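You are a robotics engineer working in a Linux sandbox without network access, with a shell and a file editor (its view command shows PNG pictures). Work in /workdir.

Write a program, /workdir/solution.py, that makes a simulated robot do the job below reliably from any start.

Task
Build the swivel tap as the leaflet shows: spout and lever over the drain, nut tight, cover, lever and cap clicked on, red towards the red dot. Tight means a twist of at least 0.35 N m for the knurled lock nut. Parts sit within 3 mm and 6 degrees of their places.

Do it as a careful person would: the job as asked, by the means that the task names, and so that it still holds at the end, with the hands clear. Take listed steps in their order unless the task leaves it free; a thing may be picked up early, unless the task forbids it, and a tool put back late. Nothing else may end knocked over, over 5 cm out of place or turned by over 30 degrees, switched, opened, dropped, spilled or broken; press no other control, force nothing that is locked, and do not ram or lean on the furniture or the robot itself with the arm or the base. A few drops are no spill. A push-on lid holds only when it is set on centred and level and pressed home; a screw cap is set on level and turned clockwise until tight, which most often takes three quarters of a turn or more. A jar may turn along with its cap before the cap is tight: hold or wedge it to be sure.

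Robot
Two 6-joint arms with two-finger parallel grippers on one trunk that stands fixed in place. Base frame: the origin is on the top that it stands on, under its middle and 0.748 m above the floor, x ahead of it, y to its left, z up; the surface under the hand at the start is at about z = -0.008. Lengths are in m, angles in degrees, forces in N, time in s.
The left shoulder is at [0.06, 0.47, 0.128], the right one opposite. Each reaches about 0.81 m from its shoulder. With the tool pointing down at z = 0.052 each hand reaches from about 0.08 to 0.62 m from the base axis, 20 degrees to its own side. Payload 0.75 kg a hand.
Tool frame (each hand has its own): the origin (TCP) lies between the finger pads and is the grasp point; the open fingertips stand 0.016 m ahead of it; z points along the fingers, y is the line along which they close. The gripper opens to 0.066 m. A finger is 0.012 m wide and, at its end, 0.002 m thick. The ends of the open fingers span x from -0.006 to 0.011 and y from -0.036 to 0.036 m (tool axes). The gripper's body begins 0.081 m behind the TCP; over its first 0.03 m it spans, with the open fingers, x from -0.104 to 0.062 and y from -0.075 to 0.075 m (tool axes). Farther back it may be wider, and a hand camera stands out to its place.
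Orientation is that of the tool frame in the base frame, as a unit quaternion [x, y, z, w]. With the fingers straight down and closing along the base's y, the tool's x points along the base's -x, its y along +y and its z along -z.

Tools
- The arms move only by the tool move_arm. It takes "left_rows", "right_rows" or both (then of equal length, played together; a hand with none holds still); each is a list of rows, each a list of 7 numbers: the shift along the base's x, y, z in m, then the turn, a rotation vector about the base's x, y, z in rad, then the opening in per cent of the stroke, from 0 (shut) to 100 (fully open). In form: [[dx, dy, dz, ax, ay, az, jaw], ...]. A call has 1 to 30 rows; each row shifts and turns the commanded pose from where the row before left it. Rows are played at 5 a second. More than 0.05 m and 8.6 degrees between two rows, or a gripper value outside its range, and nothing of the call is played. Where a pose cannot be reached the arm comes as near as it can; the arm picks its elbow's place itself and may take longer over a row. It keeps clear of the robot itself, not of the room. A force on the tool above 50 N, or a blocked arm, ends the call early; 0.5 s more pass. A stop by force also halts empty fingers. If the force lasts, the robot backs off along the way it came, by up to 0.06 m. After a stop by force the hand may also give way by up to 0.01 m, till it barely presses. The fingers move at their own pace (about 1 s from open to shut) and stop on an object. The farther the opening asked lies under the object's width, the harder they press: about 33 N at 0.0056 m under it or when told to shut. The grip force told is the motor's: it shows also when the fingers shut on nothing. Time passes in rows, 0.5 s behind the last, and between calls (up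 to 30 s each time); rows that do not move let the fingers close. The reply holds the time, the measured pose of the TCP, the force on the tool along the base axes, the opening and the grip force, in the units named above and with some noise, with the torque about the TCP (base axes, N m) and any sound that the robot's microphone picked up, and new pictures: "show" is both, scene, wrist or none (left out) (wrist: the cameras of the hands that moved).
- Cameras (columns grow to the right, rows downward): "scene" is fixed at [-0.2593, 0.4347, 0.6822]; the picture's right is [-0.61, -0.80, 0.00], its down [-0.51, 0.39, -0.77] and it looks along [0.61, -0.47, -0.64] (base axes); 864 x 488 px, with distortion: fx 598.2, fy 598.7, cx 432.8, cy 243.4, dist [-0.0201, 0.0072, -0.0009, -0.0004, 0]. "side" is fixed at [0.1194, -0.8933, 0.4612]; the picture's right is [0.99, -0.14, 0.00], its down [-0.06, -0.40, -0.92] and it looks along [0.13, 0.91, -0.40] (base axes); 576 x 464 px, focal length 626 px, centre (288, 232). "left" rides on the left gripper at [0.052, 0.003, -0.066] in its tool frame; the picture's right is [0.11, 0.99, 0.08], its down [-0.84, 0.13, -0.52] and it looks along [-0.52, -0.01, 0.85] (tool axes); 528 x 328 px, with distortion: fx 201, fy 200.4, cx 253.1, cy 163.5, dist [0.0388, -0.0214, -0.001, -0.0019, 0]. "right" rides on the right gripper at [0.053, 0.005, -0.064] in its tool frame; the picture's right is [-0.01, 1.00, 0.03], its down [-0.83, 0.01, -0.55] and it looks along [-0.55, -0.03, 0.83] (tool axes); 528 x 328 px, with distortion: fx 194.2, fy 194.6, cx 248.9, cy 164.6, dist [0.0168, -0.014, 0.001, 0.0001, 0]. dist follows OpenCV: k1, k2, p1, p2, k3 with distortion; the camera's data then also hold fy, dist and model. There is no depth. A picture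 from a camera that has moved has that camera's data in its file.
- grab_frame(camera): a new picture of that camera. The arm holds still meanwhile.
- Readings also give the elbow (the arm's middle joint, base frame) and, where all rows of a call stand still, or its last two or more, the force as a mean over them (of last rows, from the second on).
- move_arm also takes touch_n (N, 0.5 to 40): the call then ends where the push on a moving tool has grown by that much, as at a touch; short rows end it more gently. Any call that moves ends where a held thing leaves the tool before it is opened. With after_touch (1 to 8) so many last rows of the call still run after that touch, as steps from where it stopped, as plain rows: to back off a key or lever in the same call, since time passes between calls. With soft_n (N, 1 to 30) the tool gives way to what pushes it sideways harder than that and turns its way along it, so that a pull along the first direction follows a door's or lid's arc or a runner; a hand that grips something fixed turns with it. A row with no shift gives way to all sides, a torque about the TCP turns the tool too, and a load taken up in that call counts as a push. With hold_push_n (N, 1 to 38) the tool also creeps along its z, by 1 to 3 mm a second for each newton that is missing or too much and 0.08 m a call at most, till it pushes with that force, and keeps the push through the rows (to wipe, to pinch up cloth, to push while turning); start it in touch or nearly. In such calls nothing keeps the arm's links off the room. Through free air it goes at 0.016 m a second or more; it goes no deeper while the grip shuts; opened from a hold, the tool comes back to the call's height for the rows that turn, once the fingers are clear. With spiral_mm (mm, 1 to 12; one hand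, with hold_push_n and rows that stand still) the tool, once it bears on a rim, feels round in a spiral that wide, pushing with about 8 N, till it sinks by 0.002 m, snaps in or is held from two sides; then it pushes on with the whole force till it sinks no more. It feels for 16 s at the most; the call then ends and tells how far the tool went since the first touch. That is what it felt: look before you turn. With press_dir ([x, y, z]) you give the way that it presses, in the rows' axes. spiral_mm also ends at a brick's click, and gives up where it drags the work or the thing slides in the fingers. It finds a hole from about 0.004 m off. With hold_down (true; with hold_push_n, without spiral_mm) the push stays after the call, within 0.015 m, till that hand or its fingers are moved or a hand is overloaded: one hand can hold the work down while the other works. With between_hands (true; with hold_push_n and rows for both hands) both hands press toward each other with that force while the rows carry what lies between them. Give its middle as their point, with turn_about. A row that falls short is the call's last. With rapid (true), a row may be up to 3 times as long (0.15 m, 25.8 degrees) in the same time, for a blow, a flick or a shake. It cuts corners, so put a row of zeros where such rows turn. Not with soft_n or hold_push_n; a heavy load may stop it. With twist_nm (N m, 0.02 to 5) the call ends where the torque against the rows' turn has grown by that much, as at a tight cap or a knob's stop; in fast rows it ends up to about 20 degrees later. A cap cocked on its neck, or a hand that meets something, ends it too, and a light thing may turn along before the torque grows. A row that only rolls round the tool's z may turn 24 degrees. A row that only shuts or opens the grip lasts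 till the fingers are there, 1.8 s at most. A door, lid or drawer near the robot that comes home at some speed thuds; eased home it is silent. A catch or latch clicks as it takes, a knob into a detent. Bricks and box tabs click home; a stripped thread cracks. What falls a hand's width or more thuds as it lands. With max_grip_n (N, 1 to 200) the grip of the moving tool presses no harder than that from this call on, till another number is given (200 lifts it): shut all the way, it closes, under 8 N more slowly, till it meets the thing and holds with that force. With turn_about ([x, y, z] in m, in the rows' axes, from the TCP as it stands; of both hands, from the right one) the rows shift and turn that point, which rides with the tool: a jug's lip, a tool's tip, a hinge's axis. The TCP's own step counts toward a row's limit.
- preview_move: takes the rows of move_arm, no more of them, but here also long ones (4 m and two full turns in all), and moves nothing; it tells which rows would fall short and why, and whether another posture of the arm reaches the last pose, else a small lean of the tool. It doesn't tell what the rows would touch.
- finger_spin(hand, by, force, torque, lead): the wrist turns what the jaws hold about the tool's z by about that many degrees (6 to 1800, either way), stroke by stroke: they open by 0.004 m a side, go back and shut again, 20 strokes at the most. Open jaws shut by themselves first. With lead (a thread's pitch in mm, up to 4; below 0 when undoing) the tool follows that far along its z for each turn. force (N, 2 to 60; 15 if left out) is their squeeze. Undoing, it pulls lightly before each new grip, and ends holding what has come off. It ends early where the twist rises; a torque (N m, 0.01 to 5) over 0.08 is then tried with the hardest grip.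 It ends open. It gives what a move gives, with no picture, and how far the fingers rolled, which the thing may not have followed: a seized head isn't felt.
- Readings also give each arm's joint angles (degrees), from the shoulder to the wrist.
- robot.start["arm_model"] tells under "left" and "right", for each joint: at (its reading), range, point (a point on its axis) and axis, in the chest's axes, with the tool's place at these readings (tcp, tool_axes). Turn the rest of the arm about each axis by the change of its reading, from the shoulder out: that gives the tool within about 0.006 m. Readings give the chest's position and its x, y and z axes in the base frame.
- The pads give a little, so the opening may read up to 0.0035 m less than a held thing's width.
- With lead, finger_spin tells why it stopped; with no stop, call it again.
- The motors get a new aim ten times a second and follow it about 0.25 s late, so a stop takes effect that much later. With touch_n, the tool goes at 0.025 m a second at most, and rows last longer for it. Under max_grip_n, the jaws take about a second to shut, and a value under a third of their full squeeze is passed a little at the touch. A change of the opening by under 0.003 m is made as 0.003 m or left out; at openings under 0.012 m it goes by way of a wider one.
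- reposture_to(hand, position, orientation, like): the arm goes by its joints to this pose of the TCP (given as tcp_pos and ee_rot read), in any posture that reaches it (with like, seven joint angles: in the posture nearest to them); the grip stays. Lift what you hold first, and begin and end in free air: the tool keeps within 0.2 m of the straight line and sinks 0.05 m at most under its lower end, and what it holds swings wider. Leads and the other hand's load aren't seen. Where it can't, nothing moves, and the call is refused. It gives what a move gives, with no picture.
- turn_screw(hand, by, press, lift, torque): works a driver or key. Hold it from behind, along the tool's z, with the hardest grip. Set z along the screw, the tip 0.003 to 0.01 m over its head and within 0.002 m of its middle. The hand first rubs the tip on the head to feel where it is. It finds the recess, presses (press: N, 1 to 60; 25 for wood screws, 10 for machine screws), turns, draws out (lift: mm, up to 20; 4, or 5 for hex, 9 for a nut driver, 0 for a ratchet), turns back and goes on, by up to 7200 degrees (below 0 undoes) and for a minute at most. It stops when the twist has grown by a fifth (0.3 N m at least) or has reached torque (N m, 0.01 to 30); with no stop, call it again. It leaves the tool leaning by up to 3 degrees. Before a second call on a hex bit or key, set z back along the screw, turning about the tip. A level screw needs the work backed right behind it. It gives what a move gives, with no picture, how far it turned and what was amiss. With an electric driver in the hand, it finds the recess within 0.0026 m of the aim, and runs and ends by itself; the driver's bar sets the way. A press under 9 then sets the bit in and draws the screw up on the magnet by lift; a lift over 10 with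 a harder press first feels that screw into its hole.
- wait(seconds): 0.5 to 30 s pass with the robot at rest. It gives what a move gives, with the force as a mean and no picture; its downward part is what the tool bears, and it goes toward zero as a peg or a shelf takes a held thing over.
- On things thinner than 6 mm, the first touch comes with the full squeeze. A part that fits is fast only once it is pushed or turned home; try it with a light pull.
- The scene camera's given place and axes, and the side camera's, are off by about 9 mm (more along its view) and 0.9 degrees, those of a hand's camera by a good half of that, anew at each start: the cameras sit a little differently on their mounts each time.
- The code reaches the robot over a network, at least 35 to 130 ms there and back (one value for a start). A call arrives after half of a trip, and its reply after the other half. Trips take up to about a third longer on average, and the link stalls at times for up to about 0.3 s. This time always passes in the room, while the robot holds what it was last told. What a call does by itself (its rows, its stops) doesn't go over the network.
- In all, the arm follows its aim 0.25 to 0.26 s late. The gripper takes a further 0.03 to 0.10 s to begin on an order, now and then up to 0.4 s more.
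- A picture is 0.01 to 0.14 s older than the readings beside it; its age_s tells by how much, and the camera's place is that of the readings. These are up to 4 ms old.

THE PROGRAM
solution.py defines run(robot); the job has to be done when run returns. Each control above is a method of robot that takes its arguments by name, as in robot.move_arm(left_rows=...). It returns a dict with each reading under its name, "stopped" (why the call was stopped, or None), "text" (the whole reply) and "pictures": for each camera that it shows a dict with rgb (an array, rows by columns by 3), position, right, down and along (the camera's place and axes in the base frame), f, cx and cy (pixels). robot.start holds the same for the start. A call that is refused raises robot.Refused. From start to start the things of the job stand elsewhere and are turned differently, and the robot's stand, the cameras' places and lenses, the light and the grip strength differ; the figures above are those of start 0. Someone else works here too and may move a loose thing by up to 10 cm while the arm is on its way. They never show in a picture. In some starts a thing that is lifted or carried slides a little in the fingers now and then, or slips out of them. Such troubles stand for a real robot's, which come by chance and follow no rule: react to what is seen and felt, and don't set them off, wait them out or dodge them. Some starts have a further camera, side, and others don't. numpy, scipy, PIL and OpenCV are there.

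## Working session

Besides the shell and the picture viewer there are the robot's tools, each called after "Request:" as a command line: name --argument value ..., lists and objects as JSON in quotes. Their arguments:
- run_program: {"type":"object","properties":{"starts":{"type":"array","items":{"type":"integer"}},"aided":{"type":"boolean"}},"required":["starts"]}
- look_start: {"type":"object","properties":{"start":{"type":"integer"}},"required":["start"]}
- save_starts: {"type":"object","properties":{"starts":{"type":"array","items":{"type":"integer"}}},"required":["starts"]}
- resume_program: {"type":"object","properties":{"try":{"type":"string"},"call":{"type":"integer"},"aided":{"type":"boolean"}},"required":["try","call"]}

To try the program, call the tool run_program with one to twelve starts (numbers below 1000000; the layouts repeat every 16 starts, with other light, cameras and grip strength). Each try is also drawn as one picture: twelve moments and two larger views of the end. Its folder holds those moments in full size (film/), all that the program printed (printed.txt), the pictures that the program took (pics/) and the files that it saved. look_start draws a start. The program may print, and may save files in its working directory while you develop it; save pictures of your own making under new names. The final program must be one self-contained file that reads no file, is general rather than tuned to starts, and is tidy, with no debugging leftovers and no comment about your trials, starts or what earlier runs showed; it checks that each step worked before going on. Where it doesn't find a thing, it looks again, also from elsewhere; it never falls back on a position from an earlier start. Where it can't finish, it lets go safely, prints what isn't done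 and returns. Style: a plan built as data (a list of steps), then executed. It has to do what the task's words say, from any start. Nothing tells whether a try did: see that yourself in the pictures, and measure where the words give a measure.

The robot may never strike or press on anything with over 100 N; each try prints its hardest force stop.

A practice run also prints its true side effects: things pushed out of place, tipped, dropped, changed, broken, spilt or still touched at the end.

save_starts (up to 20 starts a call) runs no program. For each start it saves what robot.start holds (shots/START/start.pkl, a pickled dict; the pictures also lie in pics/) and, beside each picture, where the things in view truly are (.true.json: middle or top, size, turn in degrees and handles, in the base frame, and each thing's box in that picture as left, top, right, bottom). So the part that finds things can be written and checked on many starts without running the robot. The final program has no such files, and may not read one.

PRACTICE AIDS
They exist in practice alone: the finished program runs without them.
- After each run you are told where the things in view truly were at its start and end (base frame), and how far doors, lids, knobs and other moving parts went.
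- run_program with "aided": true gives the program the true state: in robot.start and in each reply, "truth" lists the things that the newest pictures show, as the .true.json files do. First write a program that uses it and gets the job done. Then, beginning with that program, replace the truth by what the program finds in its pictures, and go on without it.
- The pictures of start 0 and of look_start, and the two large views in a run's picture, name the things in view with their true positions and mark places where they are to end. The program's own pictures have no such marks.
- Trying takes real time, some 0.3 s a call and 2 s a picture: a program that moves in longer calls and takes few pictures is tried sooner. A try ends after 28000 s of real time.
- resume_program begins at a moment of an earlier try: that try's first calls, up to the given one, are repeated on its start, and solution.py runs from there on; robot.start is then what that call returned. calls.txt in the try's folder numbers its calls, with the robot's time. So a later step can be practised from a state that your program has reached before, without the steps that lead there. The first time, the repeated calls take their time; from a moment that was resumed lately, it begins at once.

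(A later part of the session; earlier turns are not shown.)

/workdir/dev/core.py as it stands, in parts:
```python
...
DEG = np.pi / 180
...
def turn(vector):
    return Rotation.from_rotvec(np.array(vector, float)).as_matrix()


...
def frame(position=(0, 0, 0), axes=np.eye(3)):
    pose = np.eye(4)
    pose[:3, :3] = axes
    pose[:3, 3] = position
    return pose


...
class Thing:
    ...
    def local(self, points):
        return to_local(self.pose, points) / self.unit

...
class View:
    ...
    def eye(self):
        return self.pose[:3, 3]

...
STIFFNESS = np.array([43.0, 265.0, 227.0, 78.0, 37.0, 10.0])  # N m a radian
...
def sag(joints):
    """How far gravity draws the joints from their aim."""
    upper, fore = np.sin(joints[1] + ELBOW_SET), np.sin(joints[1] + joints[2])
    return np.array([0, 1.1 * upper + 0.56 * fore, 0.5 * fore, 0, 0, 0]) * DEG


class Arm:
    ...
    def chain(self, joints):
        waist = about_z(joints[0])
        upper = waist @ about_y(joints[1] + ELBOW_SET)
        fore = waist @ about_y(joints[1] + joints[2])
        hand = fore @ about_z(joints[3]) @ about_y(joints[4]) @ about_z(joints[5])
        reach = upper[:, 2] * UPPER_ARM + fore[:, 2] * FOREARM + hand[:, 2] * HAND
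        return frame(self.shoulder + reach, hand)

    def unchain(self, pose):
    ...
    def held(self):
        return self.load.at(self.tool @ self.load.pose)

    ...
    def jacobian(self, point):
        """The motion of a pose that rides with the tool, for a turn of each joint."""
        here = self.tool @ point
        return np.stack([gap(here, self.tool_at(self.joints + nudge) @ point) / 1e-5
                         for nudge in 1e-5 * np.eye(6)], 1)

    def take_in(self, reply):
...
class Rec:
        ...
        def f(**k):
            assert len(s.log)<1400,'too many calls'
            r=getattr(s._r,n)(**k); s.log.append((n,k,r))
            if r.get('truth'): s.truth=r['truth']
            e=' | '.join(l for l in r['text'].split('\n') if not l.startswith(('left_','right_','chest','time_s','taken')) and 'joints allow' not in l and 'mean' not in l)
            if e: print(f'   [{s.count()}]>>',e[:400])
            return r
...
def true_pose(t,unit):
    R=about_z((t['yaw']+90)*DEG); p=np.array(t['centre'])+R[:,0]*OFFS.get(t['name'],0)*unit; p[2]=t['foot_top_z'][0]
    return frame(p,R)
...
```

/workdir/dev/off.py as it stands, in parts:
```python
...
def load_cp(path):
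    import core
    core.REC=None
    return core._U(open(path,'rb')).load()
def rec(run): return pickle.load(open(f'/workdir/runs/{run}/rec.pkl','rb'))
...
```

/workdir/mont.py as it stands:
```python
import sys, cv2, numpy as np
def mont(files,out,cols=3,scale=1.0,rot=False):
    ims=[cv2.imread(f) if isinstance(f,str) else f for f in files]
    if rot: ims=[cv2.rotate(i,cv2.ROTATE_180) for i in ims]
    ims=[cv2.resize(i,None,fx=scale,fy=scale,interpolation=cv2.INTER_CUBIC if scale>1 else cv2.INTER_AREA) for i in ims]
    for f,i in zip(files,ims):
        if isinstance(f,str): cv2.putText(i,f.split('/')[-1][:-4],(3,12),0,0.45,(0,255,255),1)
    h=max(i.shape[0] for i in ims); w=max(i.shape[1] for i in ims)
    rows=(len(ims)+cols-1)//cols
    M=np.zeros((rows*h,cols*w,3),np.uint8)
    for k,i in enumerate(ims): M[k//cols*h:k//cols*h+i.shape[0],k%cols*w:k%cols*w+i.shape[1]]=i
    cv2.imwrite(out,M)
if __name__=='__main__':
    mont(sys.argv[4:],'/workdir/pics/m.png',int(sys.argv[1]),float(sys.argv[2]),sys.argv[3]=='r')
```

View /workdir/pics/m.png

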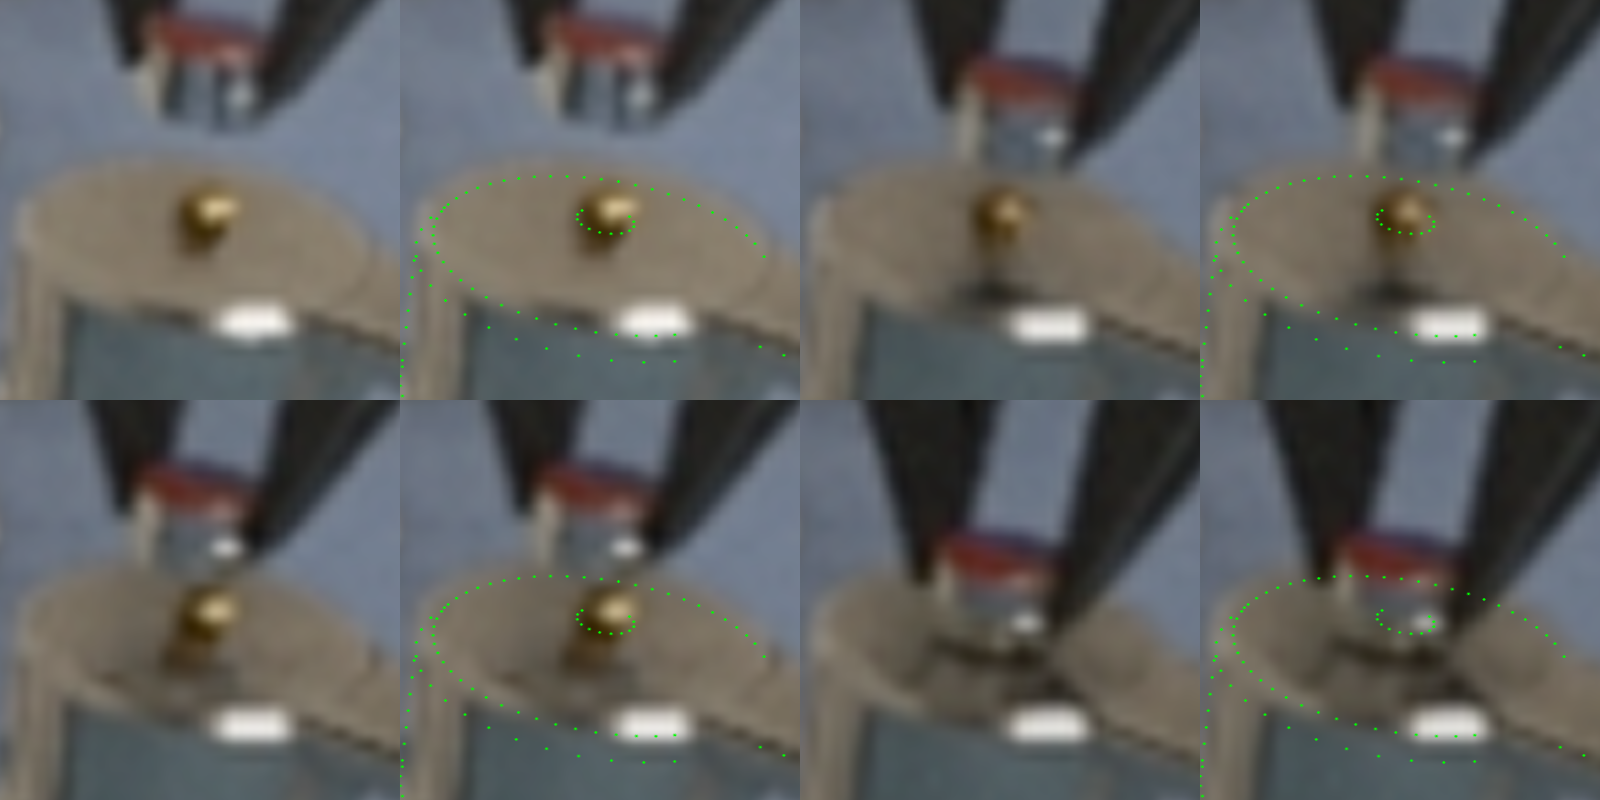

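```bash
cd /workdir/dev && cat > t27.py <<'E'
from off import *
from core import *
c=load_cp('/workdir/runs/030_start10/cp_491.pkl')[0]; L=rec('030_start10'); a=c.arms[1]
for i in range(491,582):
    n,k,r=L[i-471]
    if 'right_width' in r: a.take_in(r)
    T=[ (t['name'][-5:],np.round(c.plate.local(true_pose(t,c.plate.unit)[:3,3]),1)) for t in r.get('truth') or [] if t['name'] in('index cap','tap lever')] if n=='grab_frame' else ''
    print(i,n[:4],c.plate.local(a.held.position).round(1),a.force.round(),len(k.get('right_rows',[])),np.round(np.sum(k.get('right_rows',[[0]*7]),0)[:3]*1000,1),T,r['text'].partition('heard')[2][:30])
E
python3 t27.py
```

```text
491 grab [  0.6   1.  162.9] [1. 2. 0.] 0 [0 0 0] [('lever', array([  0.7,  -2.6, 120.7])), ('x cap', array([  1.7,  -2.9, 161.4]))] 
492 move [ -1.1   0.1 147.6] [-0. -1. -0.] 6 [ -2.6  -2.6 -13.8]  
493 move [ -1.5  -1.1 147.9] [-3. -3. -2.] 3 [ 0.3 -1.1  1.6]  
494 move [ -0.7   1.5 152.5] [3. 4. 2.] 3 [ 0.5 -0.1  1. ]  
495 move [  0.5  -0.7 151.6] [3. 5. 2.] 3 [ 0.  -1.2 -1.1]  
496 move [  0.4  -0.9 149.5] [3. 8. 3.] 3 [-0.3  0.1 -0.6]  
497 move [  0.2  -1.5 149.3] [1. 2. 1.] 3 [-0.3  0.   0.3]  
498 move [  0.2  -1.1 149.4] [ 1.  1. -1.] 3 [-0.2  0.3  0.4]  
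499 move [ -0.6  -1.2 148. ] [3. 6. 2.] 7 [-0.9 -0.8 -7.2]  
500 move [  0.5   1.3 147.9] [-1. -1.  3.] 7 [3.6 6.7 1.2]  
501 move [  0.7   1.8 146.9] [ -7. -14.  -0.] 7 [ 1.3  0.6 -1.9]  
502 move [ -0.3   0.3 146.6] [4. 9. 6.] 4 [-2.8 -5.7  0.5]  
503 move [ -0.2  -1.1 156.5] [ -6. -10.  -4.] 4 [ 1.1  2.1 11.2]  
504 move [ -0.6  -1.9 156.2] [-2. -2. -2.] 4 [-0.9 -2.   4.9]  
505 grab [ -0.6  -1.9 156.2] [-2. -2. -2.] 0 [0 0 0] [('lever', array([  1.6,  -3.1, 120.7])), ('x cap', array([ -0.1,  -5.3, 155. ]))] 
506 grab [ -0.6  -1.9 156.2] [-2. -2. -2.] 0 [0 0 0] [('lever', array([  1.6,  -3.1, 120.7])), ('x cap', array([ -0.1,  -5.3, 155. ]))] 
507 move [  1.1   0.6 149.6] [6. 9. 3.] 5 [ 1.7  1.5 -7.3]  
508 move [ -1.   -1.8 150.6] [-4. -8. -3.] 3 [-0.3 -0.8 -0.5]  
509 move [ -0.5  -0.7 152. ] [-5. -9. -2.] 3 [ 0.9  0.7 -0.7]  
510 move [  1.    0.8 149.8] [0. 2. 0.] 3 [ 0.8  0.6 -1.4]  
511 move [  0.4   0.1 149.4] [-4. -6. -3.] 3 [-0.1 -0.3 -0.4]  
512 move [  0.7   1.2 146.4] [ 5. 10.  6.] 7 [-0.3 -0.9 -4.4]  
513 move [  1.    1.1 146.7] [1. 4. 3.] 7 [ 0.3  0.6 -1.6]  
514 move [  0.5  -0.3 146.7] [ -6. -10.  -3.] 7 [-0.1 -0.3 -1.7]  
515 move [  0.7   0.2 146.5] [2. 4. 2.] 4 [-0.4 -0.7 -1.7]  
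516 move [  1.1   0.5 150.3] [-6. -9. -5.] 4 [ 1.1  2.1 10.7]  
517 move [  1.4   3.  153.4] [0. 3. 0.] 3 [0.5 1.2 7.5]  
518 move [  1.3   2.6 155. ] [-5. -8. -3.] 4 [-0.1  0.5 -4.8]  
519 grab [  1.3   2.6 155. ] [-5. -8. -3.] 0 [0 0 0] [('lever', array([  1.6,  -3.1, 120.7])), ('x cap', array([  2.4,  -0.6, 153.9]))] 
520 grab [  1.3   2.6 155. ] [-5. -8. -3.] 0 [0 0 0] [('lever', array([  1.6,  -3.1, 120.7])), ('x cap', array([  2.4,  -0.6, 153.9]))] 
521 move [  0.5   2.9 150.7] [1. 3. 3.] 5 [-3.5 -3.6 -6.1]  
522 move [ -0.9  -0.4 148.1] [ 1.  3. -0.] 3 [-1.2 -2.3 -0.7]  
523 move [ -0.8  -0.9 147.6] [3. 5. 4.] 7 [-0.7 -1.3 -6.9]  
524 move [  0.5   1.5 147.4] [-3. -4.  3.] 7 [3.6 6.7 1.2]  
525 move [  0.5   1.9 146.7] [ -5. -11.   2.] 7 [ 1.2  0.6 -1.9]  
526 move [ -0.2   0.2 146.4] [3. 6. 7.] 4 [-2.9 -5.7  0.5]  
527 move [ -1.1  -2.  154. ] [ -5. -11.  -3.] 4 [ 2.   1.7 11.2]  
528 move [ -1.2  -2.5 153.9] [2. 4. 1.] 4 [-2.1 -2.4  3.1]  
529 grab [ -1.2  -2.5 153.9] [2. 4. 1.] 0 [0 0 0] [('lever', array([  1.4,  -2.6, 120.7])), ('x cap', array([ -0.1,  -5.3, 152.8]))] 
530 grab [ -1.2  -2.5 153.9] [2. 4. 1.] 0 [0 0 0] [('lever', array([  1.4,  -2.6, 120.7])), ('x cap', array([ -0.1,  -5.3, 152.8]))] 
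531 move [  1.3  -1.3 150.1] [3. 9. 5.] 5 [ 1.6 -1.1 -7. ]  
532 move [  2.1  -2.  150.1] [2. 6. 3.] 3 [ 0.5 -0.3 -0.6]  
533 move [  2.6  -1.3 150.2] [3. 6. 9.] 7 [-0.6 -0.8 -8.1]  
534 move [  4.3   1.9 150.8] [-5. -7.  3.] 7 [3.5 6.7 1.2]  
535 move [  5.3   3.1 150.3] [-5. -8.  3.] 7 [ 1.1  0.5 -2. ]  
536 move [  3.7   0.6 150.2] [ 5. 10. 10.] 4 [-2.7 -5.7  0.4]  
537 move [  3.6  -3.3 153.1] [ -6. -10.  -3.] 3 [ 0.2  2.6 12. ]  
538 move [  3.5  -4.7 153.6] [-3. -4. -1.] 4 [ 1.2 -3.6  2.2]  
539 grab [  3.5  -4.7 153.6] [-3. -4. -1.] 0 [0 0 0] [('lever', array([  1.6,  -3.1, 120.7])), ('x cap', array([  4.6,  -7.9, 151.8]))] 
540 grab [  3.5  -4.7 153.6] [-3. -4. -1.] 0 [0 0 0] [('lever', array([  1.6,  -3.1, 120.7])), ('x cap', array([  4.6,  -7.9, 151.8]))] 
541 move [  5.3  -0.6 150.2] [3. 5. 3.] 5 [-1.2  4.1 -5.7]  
542 move [  4.1  -2.4 150.2] [-4. -8. -1.] 3 [-2.5  0.1 -2.2]  
543 move [  4.1  -1.3 150. ] [-3. -6.  2.] 3 [-0.9  1.3 -1.5]  
544 move [  3.1   0.8 150.2] [-5. -9.  1.] 3 [-0.8  1.2 -1.4]  
545 move [  3.    1.5 150.1] [ 4.  7. 10.] 3 [-0.6 -0.1 -1.6]  
546 move [  2.7   0.8 150.1] [ 4.  8. 11.] 3 [-0.8 -0.8 -1.5]  
547 move [  1.9  -0.3 149.9] [ 1.  3. 10.] 3 [-0.6 -0.5 -1.5]  
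548 move [  2.    0.2 149.9] [ 2.  2. 10.] 3 [ 0.   0.3 -1.4]  
549 move [  1.5   0.5 150. ] [-2. -4.  7.] 3 [-0.1 -0.1 -1.4]  
550 move [  1.5   1.  149.8] [ 4.  5. 14.] 7 [-0.4 -1.  -5.8]  
551 move [  1.5   1.  149.8] [ 4.  4. 14.] 7 [ 0.3  0.6 -1.4]  
552 move [  1.5   1.1 149.9] [-3. -7. 11.] 7 [-0.2 -0.4 -1.8]  
553 move [  1.6   1.1 149.8] [ 3.  3. 16.] 4 [-0.4 -0.7 -1.9]  
554 move [ -0.1  -0.2 146.5] [-4. -8.  2.] 3 [ 0.6  1.2 12.9]  
555 move [ -0.3   0.  146.7] [ -5. -10.  -3.] 4 [0.5 1.3 5.5]  
556 move [ -0.4   0.  149.2] [-4. -8. -4.] 4 [0.5 1.1 7.1]  
557 move [  0.    3.2 150.2] [3. 5. 2.] 3 [0.4 1.  7.8]  
558 move [  0.3   1.5 146.5] [-3. -7.  3.] 4 [ -2.4  -0.2 -20.9]  
559 grab [  0.3   1.5 146.5] [-3. -7.  3.] 0 [0 0 0] [('lever', array([  1.4,  -2. , 120.7])), ('x cap', array([  1.5,  -1.8, 145.3]))] 
560 grab [  0.3   1.5 146.5] [-3. -7.  3.] 0 [0 0 0] [('lever', array([  1.4,  -2. , 120.7])), ('x cap', array([  1.5,  -1.8, 145.3]))] 
561 move [  0.2   1.4 146.3] [ 2.  4. 10.] 4 [ 1.4 -2.9 -1.8]  
562 move [ -0.5  -0.3 146.7] [-1. -2.  2.] 3 [-0.4 -3.   1.1]  
563 move [ -0.4  -0.5 146.8] [ 0. -2.  1.] 3 [ 0.5 -0.8  0.7]  
564 move [ -0.4  -0.6 146.5] [5. 9. 8.] 3 [ 0.4 -0.7  0.7]  
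565 move [ -0.4  -0.6 146.4] [ 6. 12.  8.] 3 [ 0.4 -0.7  0.8]  
566 move [ -0.4  -0.7 146.5] [ 7. 15.  8.] 3 [ 0.4 -0.7  0.8]  
567 move [ -1.3  -1.2 147.8] [-1. -0. -1.] 3 [ 0.2 -1.   0.8]  
568 move [ -1.8  -1.8 148.6] [0. 2. 2.] 3 [ 0.9 -0.4  0.3]  
569 move [ -0.4  -0.9 146.5] [ 6. 12.  7.] 3 [ 1.4  0.3 -0. ]  
570 move [ -0.3  -0.9 146.2] [ 7. 16.  9.] 7 [-0.2 -1.8 -3.6]  
571 move [ -0.3  -0.9 146.4] [-1.  1.  3.] 7 [ 0.3  0.6 -1.3]  
572 move [ -0.3  -1.  146.2] [ 7. 15. 11.] 7 [-0.2 -0.4 -1.7]  
573 move [ -0.3  -1.  146.3] [ 7. 15. 11.] 4 [-0.4 -0.7 -2. ]  
574 move [ -1.   -1.9 148.8] [-4. -5. -2.] 4 [ 1.6  3.  11. ]  
575 move [ -0.9  -1.3 147.6] [2. 5. 0.] 4 [0.4 1.1 7.6]  
576 move [ -0.6  -1.1 147.8] [-1.  1. -3.] 4 [0.4 1.1 6.6]  
577 move [  4.3  -3.3 156.4] [-2. -4. -4.] 4 [0.4 1.  7.1]  
578 move [  3.2  -7.1 153.2] [1. 2. 2.] 4 [  0.7  -7.1 -15.3]  
579 grab [  3.2  -7.1 153.2] [1. 2. 2.] 0 [0 0 0] [('lever', array([  1.6,  -2.5, 120.7])), ('x cap', array([  3.9, -10.1, 151.8]))] 
580 grab [  3.2  -7.1 153.2] [1. 2. 2.] 0 [0 0 0] [('lever', array([  1.6,  -2.5, 120.7])), ('x cap', array([  3.9, -10.1, 151.8]))] 
581 move [  3.5  -5.1 149.6] [0. 1. 4.] 5 [-3.7  3.1 -7.9]  
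```

```bash
cd /workdir/dev && for f in t17 t18 t19 t20 t21 t22; do echo "## $f"; cat $f.py; done | cut -c1-220 | head -120
```

```text
## t17
from off import *
from core import *
run='011_start10'
c=load_cp(f'/workdir/runs/{run}/cp_239.pkl')[0]; L=rec(run); ims=[]; print(six(pose_step(c.arms[1].load.pose)))
for i in (222,227,233,236,259):
    v=view_at(c,L,i); a=v.arm; f=fit_edges([v],a.held,spread(3,10),(8,6,6,4,4,2.5,1.5)); trace(a.held,f)
    ims.append(crop(v,to_world(v.arm.tool,[0.003,0,0.02]),0.036,[f.thing]*(i>230),size=380))
mont(ims,'/workdir/pics/m.png',5)
## t18
from off import *
from core import *
c=load_cp('/workdir/runs/010_start10/cp_67.pkl')[0]; L=rec('010_start10')
for a in c.arms:
    a.offsets=a.offsets*0; a.take_in(L[0][2]); cmd=a.chain(a.joints-sag(a.joints)); D=[]
    for i,(n,k,r) in enumerate(L):
        if n=='move_arm' and f'{a.name}_rows' in k:
            for row in k[f'{a.name}_rows']: cmd=frame(cmd[:3,3]+row[:3],turn(row[3:6])@cmd[:3,:3])
            a.take_in(r); tau=-a.jacobian(np.eye(4)).T@np.r_[a.force,a.torque]
            D.append((i,(a.unchain(cmd)-a.joints+sag(a.joints))/DEG,tau,a.joints/DEG))
    X=np.array([d[1] for d in D]); Y=np.array([d[2] for d in D])
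    for j in range(6):
        p=np.polyfit(X[:,j],Y[:,j],1); dx,dy=np.diff(X[:,j]),np.diff(Y[:,j]); k=dx@dy/(dx@dx)
        print(a.name,j,'K',p.round(3),'res',np.std(Y[:,j]-np.polyval(p,X[:,j])).round(3),'diffK',k.round(3),(dy@dy/(dx@dy)).round(3),'res',np.std(dy-k*dx).round(3),'sd',X[:,j].std().round(2),Y[:,j].std().round(2))
    for d in D:
        if 85<=d[0]<=95 or 119<=d[0]<=130 or 189<=d[0]<=199: print(d[0],d[1].round(2),d[2].round(2))

## t19
from off import *
from core import *
c=load_cp('/workdir/runs/010_start10/cp_67.pkl')[0]; L=rec('010_start10')
im=np.full((800,1400,3),255,np.uint8)
for ai,a in enumerate(c.arms):
    a.offsets=a.offsets*0; a.take_in(L[0][2]); cmd=a.tool; D=[]
    for i,(n,k,r) in enumerate(L):
        if n=='move_arm':
            for row in k.get(f'{a.name}_rows',[]): cmd=frame(cmd[:3,3]+row[:3],turn(row[3:6])@cmd[:3,:3])
            a.take_in(r); D.append(np.r_[i,gap(a.chain(a.joints-sag(a.joints)),cmd)/spread(1,0.2)])
    D=np.array(D)
    for y in range(-20,21,5): cv2.line(im,(0,200+400*ai-y*9),(1400,200+400*ai-y*9),(220,220,220) if y else (0,0,0))
    for j,col in enumerate([(0,0,255),(0,160,0),(255,0,0),(180,180,255),(150,230,150),(255,190,190)]):
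        cv2.polylines(im,[np.c_[D[:,0]*6.8,200+400*ai-9*D[:,j+1]].astype(np.int32)],False,col,1,cv2.LINE_AA)
for x in range(0,204,10): cv2.putText(im,str(x),(int(x*6.8),400),0,.4,(0,0,0))
cv2.imwrite('../pics/m.png',im)
## t20
from off import *
import core
from core import *
c=load_cp('/workdir/runs/010_start10/cp_67.pkl')[0]; L=rec('010_start10'); k=c.calibration; n0=len(k.sightings)
for i in (81,84,96,99,113,120,131,134,152,159,166,169,188,192,200,203):
    v=view_at(c,L,i); f=fit_edges([v],c.plate,spread(1.5,.1),(4,2.5,1.5)); f=fit_edges([v],f.thing,spread(10,2),(1.5,1.5)); k.add_plate(v,f)
S=k.sightings
def grav(q,ch):
    up,fo=np.sin(q[1]+ELBOW_SET),np.sin(q[1]+q[2]); T=ch(q); z=T[:3,2]; m=np.cross(z,-UP)
    w=about_z(q[0]); fore=w@about_y(q[1]+q[2]); h=m@w[:,1]
    return np.array([0,1.1*up+.56*fo+.1*h,fo+.15*h,m@fore[:,2],m@(fore@about_z(q[3]))[:,1],0])
for mode,use in (('none',n0),('none',99),('flex',n0),('flex',99),('gain',99),('len',99)):
    def model(x,a,q):
        o=x[5+21*(a.name=='right'):][:21]; e=o[12:18]
        T=a.chain(q+o[:6]+(e*grav(q,a.chain) if mode=='flex' else e*(q-[0,.5,1,0,1.3,0]) if mode=='gain' else 0))
        if mode=='len':
            w=about_z(q[0]); T[:3,3]+=0.3*(e[0]*(w@about_y(q[1]+ELBOW_SET))[:,2]+e[1]*(w@about_y(q[1]+q[2]))[:,2]+e[2]*T[:3,2])+o[18:]
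        return T@k.mounts[a][0]@step_pose(o[6:12])
    def res(x):
        P=frame(x[:3],about_z(x[3])); t=[]
        for j,a in enumerate(c.arms):
            o=x[5+21*j:][:21]; t+=[o[:6]/OFFSET_SPREAD,k.mounts[a][1]@o[6:12],o[12:18]/(1.5*DEG),o[18:]/.003]
        for a,q,p,R,W in S[:use]:
            m=W@pose_step(inverse(model(x,a,q)@frame(p*x[4]*MM,R))@P); t.append(m/(1+m@m/25)**.3)
        return np.concatenate(t)
    x0=np.r_[c.plate.position,heading(c.plate.pose),c.plate.unit/MM,*[np.r_[a.offsets,np.zeros(15)] for a in c.arms]]
    r=least_squares(res,x0,x_scale=.01); x=r.x; P=frame(x[:3],about_z(x[3]))
    print(mode,use,'cost',round(r.cost,1),x[:5])
    for j,a in enumerate(c.arms):
        o=x[5+21*j:][:21]; print('  ',(o[:6]/DEG).round(2),six(o[6:12]),(o[12:18]/DEG).round(2))
        G=np.array([gap(raised(P,.09),model(x,a,q)@frame(p*x[4]*MM,R)@frame(UP*.09)) for b,q,p,R,W in S[n0:] if b is a]); print('     new',six(G.mean(0)),six(G.std(0)))
        G=np.array([gap(raised(P,.09),model(x,a,q)@frame(p*x[4]*MM,R)@frame(UP*.09)) for b,q,p,R,W in S[:n0] if b is a]); print('     old',six(G.mean(0)),six(G.std(0)),len(G))
## t21
from off import *
import core
from core import *
def grav(q,ch):
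    up,fo=np.sin(q[1]+ELBOW_SET),np.sin(q[1]+q[2]); T=ch(q); z=T[:3,2]; m=np.cross(z,-UP)
    w=about_z(q[0]); fore=w@about_y(q[1]+q[2]); h=m@w[:,1]
    return np.array([0,1.1*up+.56*fo+.1*h,fo+.15*h,m@fore[:,2],m@(fore@about_z(q[3]))[:,1],0])
def go(c,k):
  S=k.sightings; print([a.shoulder for a in c.arms])
  for mode in ('none','base','len','base flex','base len'):
    def model(x,a,q):
        o=x[5+21*(a.name=='right'):][:21]; e=o[12:18]
        T=a.chain(q+o[:6]+(e*grav(q,a.chain) if 'flex' in mode else 0))
        if 'len' in mode:
            w=about_z(q[0]); T[:3,3]+=0.0573*(e[0]*(w@about_y(q[1]+ELBOW_SET))[:,2]+e[1]*(w@about_y(q[1]+q[2]))[:,2]+e[2]*T[:3,2])
        if 'base' in mode: T[:3,3]+=o[18:]
        return T@k.mounts[a][0]@step_pose(o[6:12])
    def res(x):
        P=frame(x[:3],about_z(x[3])); t=[]
        for j,a in enumerate(c.arms):
            o=x[5+21*j:][:21]; t+=[o[:6]/OFFSET_SPREAD,k.mounts[a][1]@o[6:12],o[12:18]/(2*DEG),o[18:]/.003]
        for a,q,p,R,W in S:
            m=W@pose_step(inverse(model(x,a,q)@frame(p*x[4]*MM,R))@P); t.append(m/(1+m@m/25)**.3)
        return np.concatenate(t)
    x0=np.r_[k.plate.position,heading(k.plate.pose),k.plate.unit/MM,*[np.r_[a.offsets,np.zeros(15)] for a in c.arms]]
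    r=least_squares(res,x0,x_scale=.01); x=r.x
    print(mode,'cost',round(r.cost,1),x[:5],*[(x[5+21*j:][12:17]/DEG).round(1) for j in (0,1)],*[(x[5+21*j:][18:21]/MM).round(1) for j in (0,1)])
c=load_cp('/workdir/runs/010_start10/cp_67.pkl')[0]; L=rec('010_start10'); k=c.calibration
for i in (81,84,96,99,113,120,131,134,152,159,166,169,188,192,200,203):
    v=view_at(c,L,i); f=fit_edges([v],c.plate,spread(1.5,.1),(4,2.5,1.5)); f=fit_edges([v],f.thing,spread(10,2),(1.5,1.5)); k.add_plate(v,f)
go(c,k)
for run in ('008_start0','009_start11','009_start14'):
    c=pickle.load(open(f'/tmp/{run}.pkl','rb'))[0]; go(c,c.calibration)
## t22
from off import *
from core import *
c,_,n0,_=load_cp('/workdir/runs/024_start10/cp_444.pkl'); L=rec('024_start10'); base=422
ims=[];i2=[]
for k in (433,438,459):
    v=view_at(c,L,k-base); a=v.arm; h=a.held
    if k==433: P=inverse(a.tool)@frame(h.position-np.array([2.6,-5.3,-3.5])*MM,h.pose[:3,:3]); print(P,a.load.pose)
    h2=h.at(a.tool@P)
```

```bash
cd /workdir/dev && cat > t28.py <<'E'
from off import *
from core import *
c=load_cp('/workdir/runs/030_start10/cp_491.pkl')[0]; L=rec('030_start10'); a=c.arms[1]
cmd=a.chain(a.joints+a.lead-sag(a.joints))
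for i in range(492,582):
    n,k,r=L[i-471]
    if n=='move_arm':
        for row in k['right_rows']: cmd=frame(cmd[:3,3]+row[:3],turn(row[3:6])@cmd[:3,:3])
        a.take_in(r); tau=-a.jacobian(np.eye(4)).T@np.r_[a.force,a.torque]
        l=(a.unchain(cmd)-a.joints+sag(a.joints))/DEG; f=tau/STIFFNESS/DEG
        print(i,l.round(2),f.round(2),(l-f).round(2))
print(a.joints/DEG); print(L[505-471][2].keys())
E
python3 t28.py
```

```text
492 [-0.11 -0.01 -0.49 -0.01  0.69 -0.08] [ 0.19 -0.03 -0.05  0.05 -0.13 -0.25] [-0.3   0.02 -0.44 -0.05  0.81  0.17]
493 [-0.2  -0.08 -0.57  0.05  0.67 -0.06] [-0.6  -0.16 -0.32 -0.06 -1.16 -0.06] [ 0.41  0.08 -0.25  0.12  1.82 -0.  ]
494 [-0.24 -0.05 -0.16  0.01  0.88  0.04] [ 0.56  0.2   0.4   0.04  1.46 -0.35] [-0.81 -0.26 -0.56 -0.03 -0.58  0.39]
495 [-0.13 -0.14  0.09  0.04  0.51 -0.06] [-0.03  0.17  0.45 -0.    1.88  0.36] [-0.11 -0.31 -0.36  0.04 -1.37 -0.42]
496 [-0.12 -0.12 -0.19  0.06  0.76 -0.12] [-0.62  0.26  0.63 -0.14  2.53 -0.03] [ 0.5  -0.39 -0.82  0.2  -1.77 -0.09]
497 [-0.1  -0.13 -0.26  0.12  0.7  -0.01] [-0.11  0.11  0.18  0.01  0.74  0.19] [ 0.01 -0.24 -0.44  0.1  -0.04 -0.2 ]
498 [-0.05 -0.18 -0.24  0.03  0.73  0.08] [ 0.13 -0.12 -0.01  0.03  0.41  0.07] [-0.18 -0.06 -0.23  0.01  0.32  0.01]
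499 [-0.17  0.11  0.3   0.27  0.5  -0.09] [-0.16  0.22  0.52 -0.08  2.07  0.18] [-0.02 -0.11 -0.23  0.35 -1.57 -0.27]
500 [-0.12  0.67 -0.74  0.15  0.1   0.14] [-0.1   0.26  0.08 -0.03 -0.7   0.  ] [-0.02  0.41 -0.82  0.19  0.8   0.14]
501 [-0.07  1.01 -0.84  0.05  0.44 -0.02] [ 0.12  0.08 -0.63  0.04 -4.58  0.38] [-0.2   0.94 -0.22  0.01  5.02 -0.4 ]
502 [-0.08 -0.03  0.85 -0.06  0.3  -0.1 ] [-0.3   0.76  0.96 -0.18  3.39 -0.1 ] [ 0.22 -0.79 -0.1   0.11 -3.09  0.  ]
503 [-0.11  0.98 -1.3   0.17  1.06  0.16] [-0.2  -0.36 -0.75  0.02 -3.71  0.36] [ 0.09  1.34 -0.55  0.15  4.77 -0.21]
504 [-0.1  -0.12 -0.24  0.08  0.44 -0.14] [-0.39 -0.25 -0.27 -0.02 -0.79 -0.1 ] [ 0.29  0.12  0.04  0.1   1.23 -0.04]
507 [-0.13  0.07 -0.42  0.12  0.81 -0.13] [ 0.5   0.31  0.68  0.09  3.28 -0.08] [-0.63 -0.24 -1.1   0.03 -2.48 -0.04]
508 [-0.18  0.46 -0.83 -0.01  0.67 -0.18] [ 0.37 -0.26 -0.54  0.1  -2.55 -0.31] [-0.55  0.71 -0.29 -0.11  3.22  0.13]
509 [-0.23  0.38 -0.28  0.    0.24 -0.33] [-0.   -0.2  -0.6   0.06 -3.25 -0.02] [-0.23  0.58  0.31 -0.06  3.5  -0.31]
510 [-0.27  0.33 -0.36  0.2   0.51  0.04] [-0.35  0.03  0.1  -0.11  0.57 -0.17] [ 0.09  0.3  -0.46  0.31 -0.06  0.21]
511 [-0.27  0.39 -0.46  0.11  0.51 -0.11] [-0.35 -0.25 -0.5  -0.03 -2.35 -0.3 ] [0.09 0.64 0.05 0.14 2.86 0.19]
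512 [-0.27  0.42 -0.3   0.03  0.95 -0.17] [-0.06  0.67  0.94 -0.08  3.57 -0.25] [-0.21 -0.24 -1.25  0.11 -2.62  0.08]
513 [-0.28  0.64 -0.33  0.13  0.81 -0.14] [-0.97  0.35  0.42 -0.21  1.31 -0.02] [ 0.69  0.29 -0.75  0.34 -0.5  -0.12]
514 [-0.25  0.59  0.13  0.04  0.2  -0.07] [-0.58 -0.29 -0.69 -0.07 -3.4  -0.19] [0.34 0.88 0.81 0.11 3.59 0.11]
515 [-0.26  0.25  1.02  0.09 -0.22 -0.17] [-0.23  0.27  0.36 -0.11  1.26 -0.28] [-0.03 -0.02  0.67  0.19 -1.48  0.12]
516 [-0.26  0.82 -1.32  0.17  1.12  0.15] [-0.59 -0.49 -0.8  -0.06 -3.42  0.24] [ 0.33  1.31 -0.52  0.23  4.55 -0.09]
517 [-0.28  0.22 -1.1   0.12  1.04  0.09] [-0.84 -0.04  0.06 -0.11  0.55  0.48] [ 0.56  0.27 -1.17  0.22  0.49 -0.39]
518 [-0.24  0.4  -0.22  0.11  0.22 -0.08] [-0.16 -0.33 -0.65  0.03 -3.28 -0.11] [-0.08  0.73  0.43  0.08  3.5   0.03]
521 [-0.25 -0.03  0.35  0.06  0.52  0.22] [-0.53  0.38  0.46 -0.17  1.31  0.41] [ 0.28 -0.41 -0.11  0.23 -0.79 -0.19]
522 [-0.24  0.03 -0.06 -0.03  0.79 -0.04] [-0.54 -0.02  0.15 -0.11  0.92 -0.42] [ 0.3   0.06 -0.2   0.07 -0.13  0.38]
523 [-0.23  0.15  0.91 -0.    0.15 -0.21] [ 0.09  0.45  0.65 -0.07  2.09 -0.44] [-0.32 -0.29  0.26  0.07 -1.94  0.22]
524 [-0.24  0.84 -0.39  0.11  0.03 -0.15] [-0.29  0.33 -0.07 -0.02 -1.68 -0.18] [ 0.05  0.52 -0.33  0.13  1.71  0.03]
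525 [-0.16  1.53 -1.08 -0.12  0.94  0.34] [ 0.33  0.31 -0.34  0.05 -3.56  0.15] [-0.48  1.21 -0.74 -0.17  4.5   0.19]
526 [-0.18  0.46  0.67 -0.11  0.71 -0.09] [-0.26  0.82  0.87 -0.15  2.6   0.01] [ 0.08 -0.36 -0.2   0.03 -1.89 -0.1 ]
527 [-0.27  1.02 -1.02 -0.14  0.83  0.36] [ 0.22 -0.26 -0.69  0.11 -3.72  0.15] [-0.49  1.28 -0.32 -0.25  4.54  0.22]
528 [-0.26 -0.02  0.28  0.06  0.41  0.02] [-0.08  0.07  0.23 -0.02  1.23  0.26] [-0.19 -0.09  0.05  0.08 -0.82 -0.24]
531 [-0.31  0.12  0.12 -0.12  0.59  0.2 ] [-1.19  0.51  0.85 -0.29  2.92  0.16] [ 0.87 -0.39 -0.73  0.17 -2.34  0.04]
532 [-0.33  0.19  0.12  0.04  0.52  0.2 ] [-0.5   0.26  0.52 -0.13  1.92  0.31] [ 0.18 -0.06 -0.4   0.17 -1.4  -0.11]
533 [-0.31  0.58  0.83  0.06  0.35 -0.09] [-0.44  1.02  1.11 -0.24  2.69  0.01] [ 0.13 -0.44 -0.28  0.31 -2.34 -0.1 ]
534 [-0.27  1.23 -0.31  0.11  0.3   0.02] [-0.57  0.45 -0.14 -0.17 -2.34  0.02] [ 0.3   0.78 -0.17  0.27  2.64 -0.  ]
535 [-0.14  1.3   0.23 -0.08  0.43  0.17] [-0.35  0.44 -0.12 -0.19 -2.64  0.39] [ 0.21  0.86  0.35  0.11  3.07 -0.23]
536 [-0.22  0.75  1.05 -0.11  0.75 -0.33] [ 0.06  1.23  1.34 -0.19  4.02 -0.57] [-0.28 -0.48 -0.29  0.08 -3.26  0.23]
537 [-0.11  0.93 -0.82  0.19  0.69  0.2 ] [-0.25 -0.3  -0.73 -0.01 -3.74  0.39] [ 0.14  1.24 -0.09  0.2   4.43 -0.19]
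538 [-0.37  0.19  0.24  0.22  0.13  0.2 ] [-0.84 -0.1  -0.28 -0.15 -1.47  0.61] [ 0.47  0.29  0.51  0.37  1.6  -0.41]
541 [ 0.02  0.69 -0.32  0.03  0.9  -0.11] [-0.07  0.29  0.46 -0.06  1.84  0.06] [ 0.09  0.41 -0.78  0.09 -0.94 -0.17]
542 [ 0.2   1.05 -0.53  0.05  0.93 -0.02] [ 0.8  -0.02 -0.41  0.13 -2.67 -0.31] [-0.6   1.07 -0.12 -0.08  3.6   0.29]
543 [ 0.27  0.8   0.21  0.16  0.4  -0.04] [ 0.58  0.3  -0.1   0.05 -1.9  -0.21] [-0.31  0.5   0.3   0.11  2.3   0.17]
544 [ 0.26  0.67  0.73  0.11  0.19 -0.07] [-0.2   0.19 -0.3  -0.06 -2.82 -0.21] [0.46 0.48 1.03 0.17 3.01 0.14]
545 [ 0.37  0.92  0.48 -0.13  0.68  0.27] [ 0.23  1.18  1.14 -0.14  2.81 -0.11] [ 0.14 -0.25 -0.66  0.01 -2.13  0.37]
546 [0.35 1.13 0.38 0.01 0.91 0.01] [-0.17  1.31  1.28 -0.18  3.24 -0.12] [ 0.52 -0.19 -0.9   0.19 -2.33  0.14]
547 [ 0.37  1.08  0.74 -0.05  0.49 -0.02] [-0.06  1.17  0.94 -0.15  1.52 -0.23] [ 0.43 -0.09 -0.19  0.09 -1.03  0.21]
548 [0.32 1.22 0.75 0.11 0.53 0.02] [ 0.35  1.18  0.93 -0.08  1.4  -0.27] [-0.04  0.03 -0.18  0.19 -0.87  0.29]
549 [ 0.33  1.4   0.66 -0.04  0.68  0.1 ] [ 0.48  0.93  0.47 -0.06 -0.56 -0.29] [-0.15  0.47  0.2   0.03  1.24  0.39]
550 [ 0.28  1.76  1.    0.    0.85 -0.01] [ 0.73  1.67  1.41 -0.05  2.62 -0.38] [-0.45  0.09 -0.41  0.05 -1.77  0.36]
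551 [ 0.3   1.9   1.01 -0.05  0.66  0.04] [ 0.79  1.7   1.4  -0.09  2.47 -0.23] [-0.49  0.21 -0.39  0.05 -1.81  0.27]
552 [ 0.29  2.01  1.16 -0.05  0.69  0.04] [ 0.65  1.45  0.69 -0.05 -1.24 -0.09] [-0.36  0.56  0.47 -0.    1.93  0.13]
553 [ 0.29  1.86  1.76 -0.01  0.39 -0.04] [ 0.72  2.02  1.56 -0.13  2.18 -0.4 ] [-0.44 -0.16  0.2   0.12 -1.79  0.36]
554 [ 0.17  1.2   0.11 -0.    0.95  0.13] [-0.    0.31 -0.17 -0.04 -2.38  0.55] [ 0.17  0.89  0.28  0.04  3.33 -0.42]
555 [ 0.14  0.87 -0.26  0.08  0.83  0.15] [ 0.44 -0.23 -0.65  0.14 -3.42 -0.06] [-0.3   1.1   0.39 -0.06  4.24  0.21]
556 [ 0.17  0.28 -0.01 -0.    0.15  0.26] [ 0.31 -0.38 -0.65  0.15 -2.84  0.46] [-0.14  0.66  0.64 -0.15  2.99 -0.2 ]
557 [ 0.14 -0.22 -0.45 -0.06  0.86  0.09] [0.15 0.17 0.38 0.06 1.88 0.11] [-0.01 -0.39 -0.83 -0.12 -1.02 -0.02]
558 [ 0.36  0.81  0.93  0.15 -0.02  0.11] [ 0.5   0.39 -0.07  0.04 -2.11 -0.1 ] [-0.14  0.43  1.01  0.11  2.1   0.21]
561 [ 0.12  1.35  0.13  0.07  1.15 -0.04] [-0.09  1.17  1.01 -0.15  1.97 -0.18] [ 0.21  0.19 -0.88  0.21 -0.83  0.14]
562 [ 0.04  1.04  0.59 -0.02  1.12 -0.03] [ 0.42  0.34  0.16  0.04 -0.05  0.08] [-0.38  0.7   0.42 -0.06  1.17 -0.11]
563 [-0.04  0.74  1.02  0.02  0.85 -0.03] [0.59 0.14 0.07 0.06 0.08 0.07] [-0.63  0.6   0.95 -0.04  0.77 -0.1 ]
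564 [-0.11  0.57  1.16  0.02  0.8   0.07] [ 0.05  0.94  1.1  -0.11  3.65 -0.03] [-0.16 -0.37  0.06  0.13 -2.85  0.1 ]
565 [-0.18  0.38  1.33  0.02  0.75  0.12] [-0.17  0.94  1.27 -0.13  4.8  -0.21] [-0.01 -0.56  0.06  0.16 -4.05  0.33]
566 [-0.25  0.59  0.76  0.02  1.29  0.06] [-0.58  0.92  1.39 -0.2   5.75  0.32] [ 0.33 -0.32 -0.63  0.22 -4.46 -0.26]
567 [-0.31  0.57  0.89 -0.18  1.22  0.17] [-0.68  0.01  0.02 -0.1   0.42  0.33] [ 0.37  0.56  0.87 -0.08  0.79 -0.16]
568 [-0.41  0.42  1.29 -0.25  0.68  0.04] [-0.39  0.27  0.3  -0.15  1.1   0.24] [-0.02  0.15  0.99 -0.1  -0.42 -0.2 ]
569 [-0.46  0.58  0.6  -0.16  1.31  0.01] [-0.04  0.81  1.17 -0.18  4.56  0.  ] [-0.42 -0.23 -0.56  0.01 -3.25  0.01]
570 [-0.52  0.85  0.68 -0.15  1.75 -0.06] [-0.86  0.98  1.5  -0.31  6.03  0.03] [ 0.33 -0.13 -0.82  0.16 -4.28 -0.09]
571 [-0.52  1.11  0.51 -0.15  1.73 -0.03] [-1.03  0.47  0.38 -0.25  0.85  0.07] [ 0.5   0.63  0.14  0.1   0.87 -0.1 ]
572 [-0.52  1.28  0.48 -0.17  1.86 -0.02] [-0.93  1.25  1.61 -0.35  5.65 -0.17] [ 0.41  0.03 -1.12  0.19 -3.79  0.15]
573 [-0.46  0.94  1.47 -0.32  1.21 -0.04] [-0.43  1.29  1.63 -0.27  5.64  0.04] [-0.03 -0.35 -0.16 -0.05 -4.43 -0.07]
574 [-0.51  0.88  0.11 -0.26  1.18  0.28] [-0.74 -0.14 -0.31 -0.12 -1.38  0.37] [ 0.24  1.02  0.42 -0.14  2.56 -0.09]
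575 [-0.54  0.28 -0.4  -0.16  1.28  0.11] [-0.22  0.05  0.3  -0.1   2.02  0.06] [-0.32  0.23 -0.7  -0.06 -0.74  0.05]
576 [-0.54 -0.17 -0.75 -0.07  1.18  0.14] [-0.95 -0.39 -0.24 -0.16  0.08  0.15] [ 0.41  0.22 -0.51  0.09  1.1  -0.01]
577 [-0.08 -0.14 -0.59  0.06  0.5   0.22] [-0.18 -0.5  -0.51 -0.02 -1.43  0.03] [ 0.1   0.35 -0.08  0.08  1.93  0.19]
578 [-0.39  0.51  0.49 -0.08  0.58 -0.02] [-0.1   0.17  0.25 -0.07  1.01  0.25] [-0.29  0.33  0.24 -0.02 -0.43 -0.27]
581 [-0.06  0.53  0.81 -0.01 -0.12  0.11] [-0.32  0.5   0.43 -0.06  0.65  0.26] [ 0.26  0.02  0.38  0.05 -0.77 -0.15]
[ 61.7037  32.1848  59.1799  -2.3563  73.5989 162.1341]
dict_keys(['stopped', 'text', 'taken', 'truth', 'pictures'])
```

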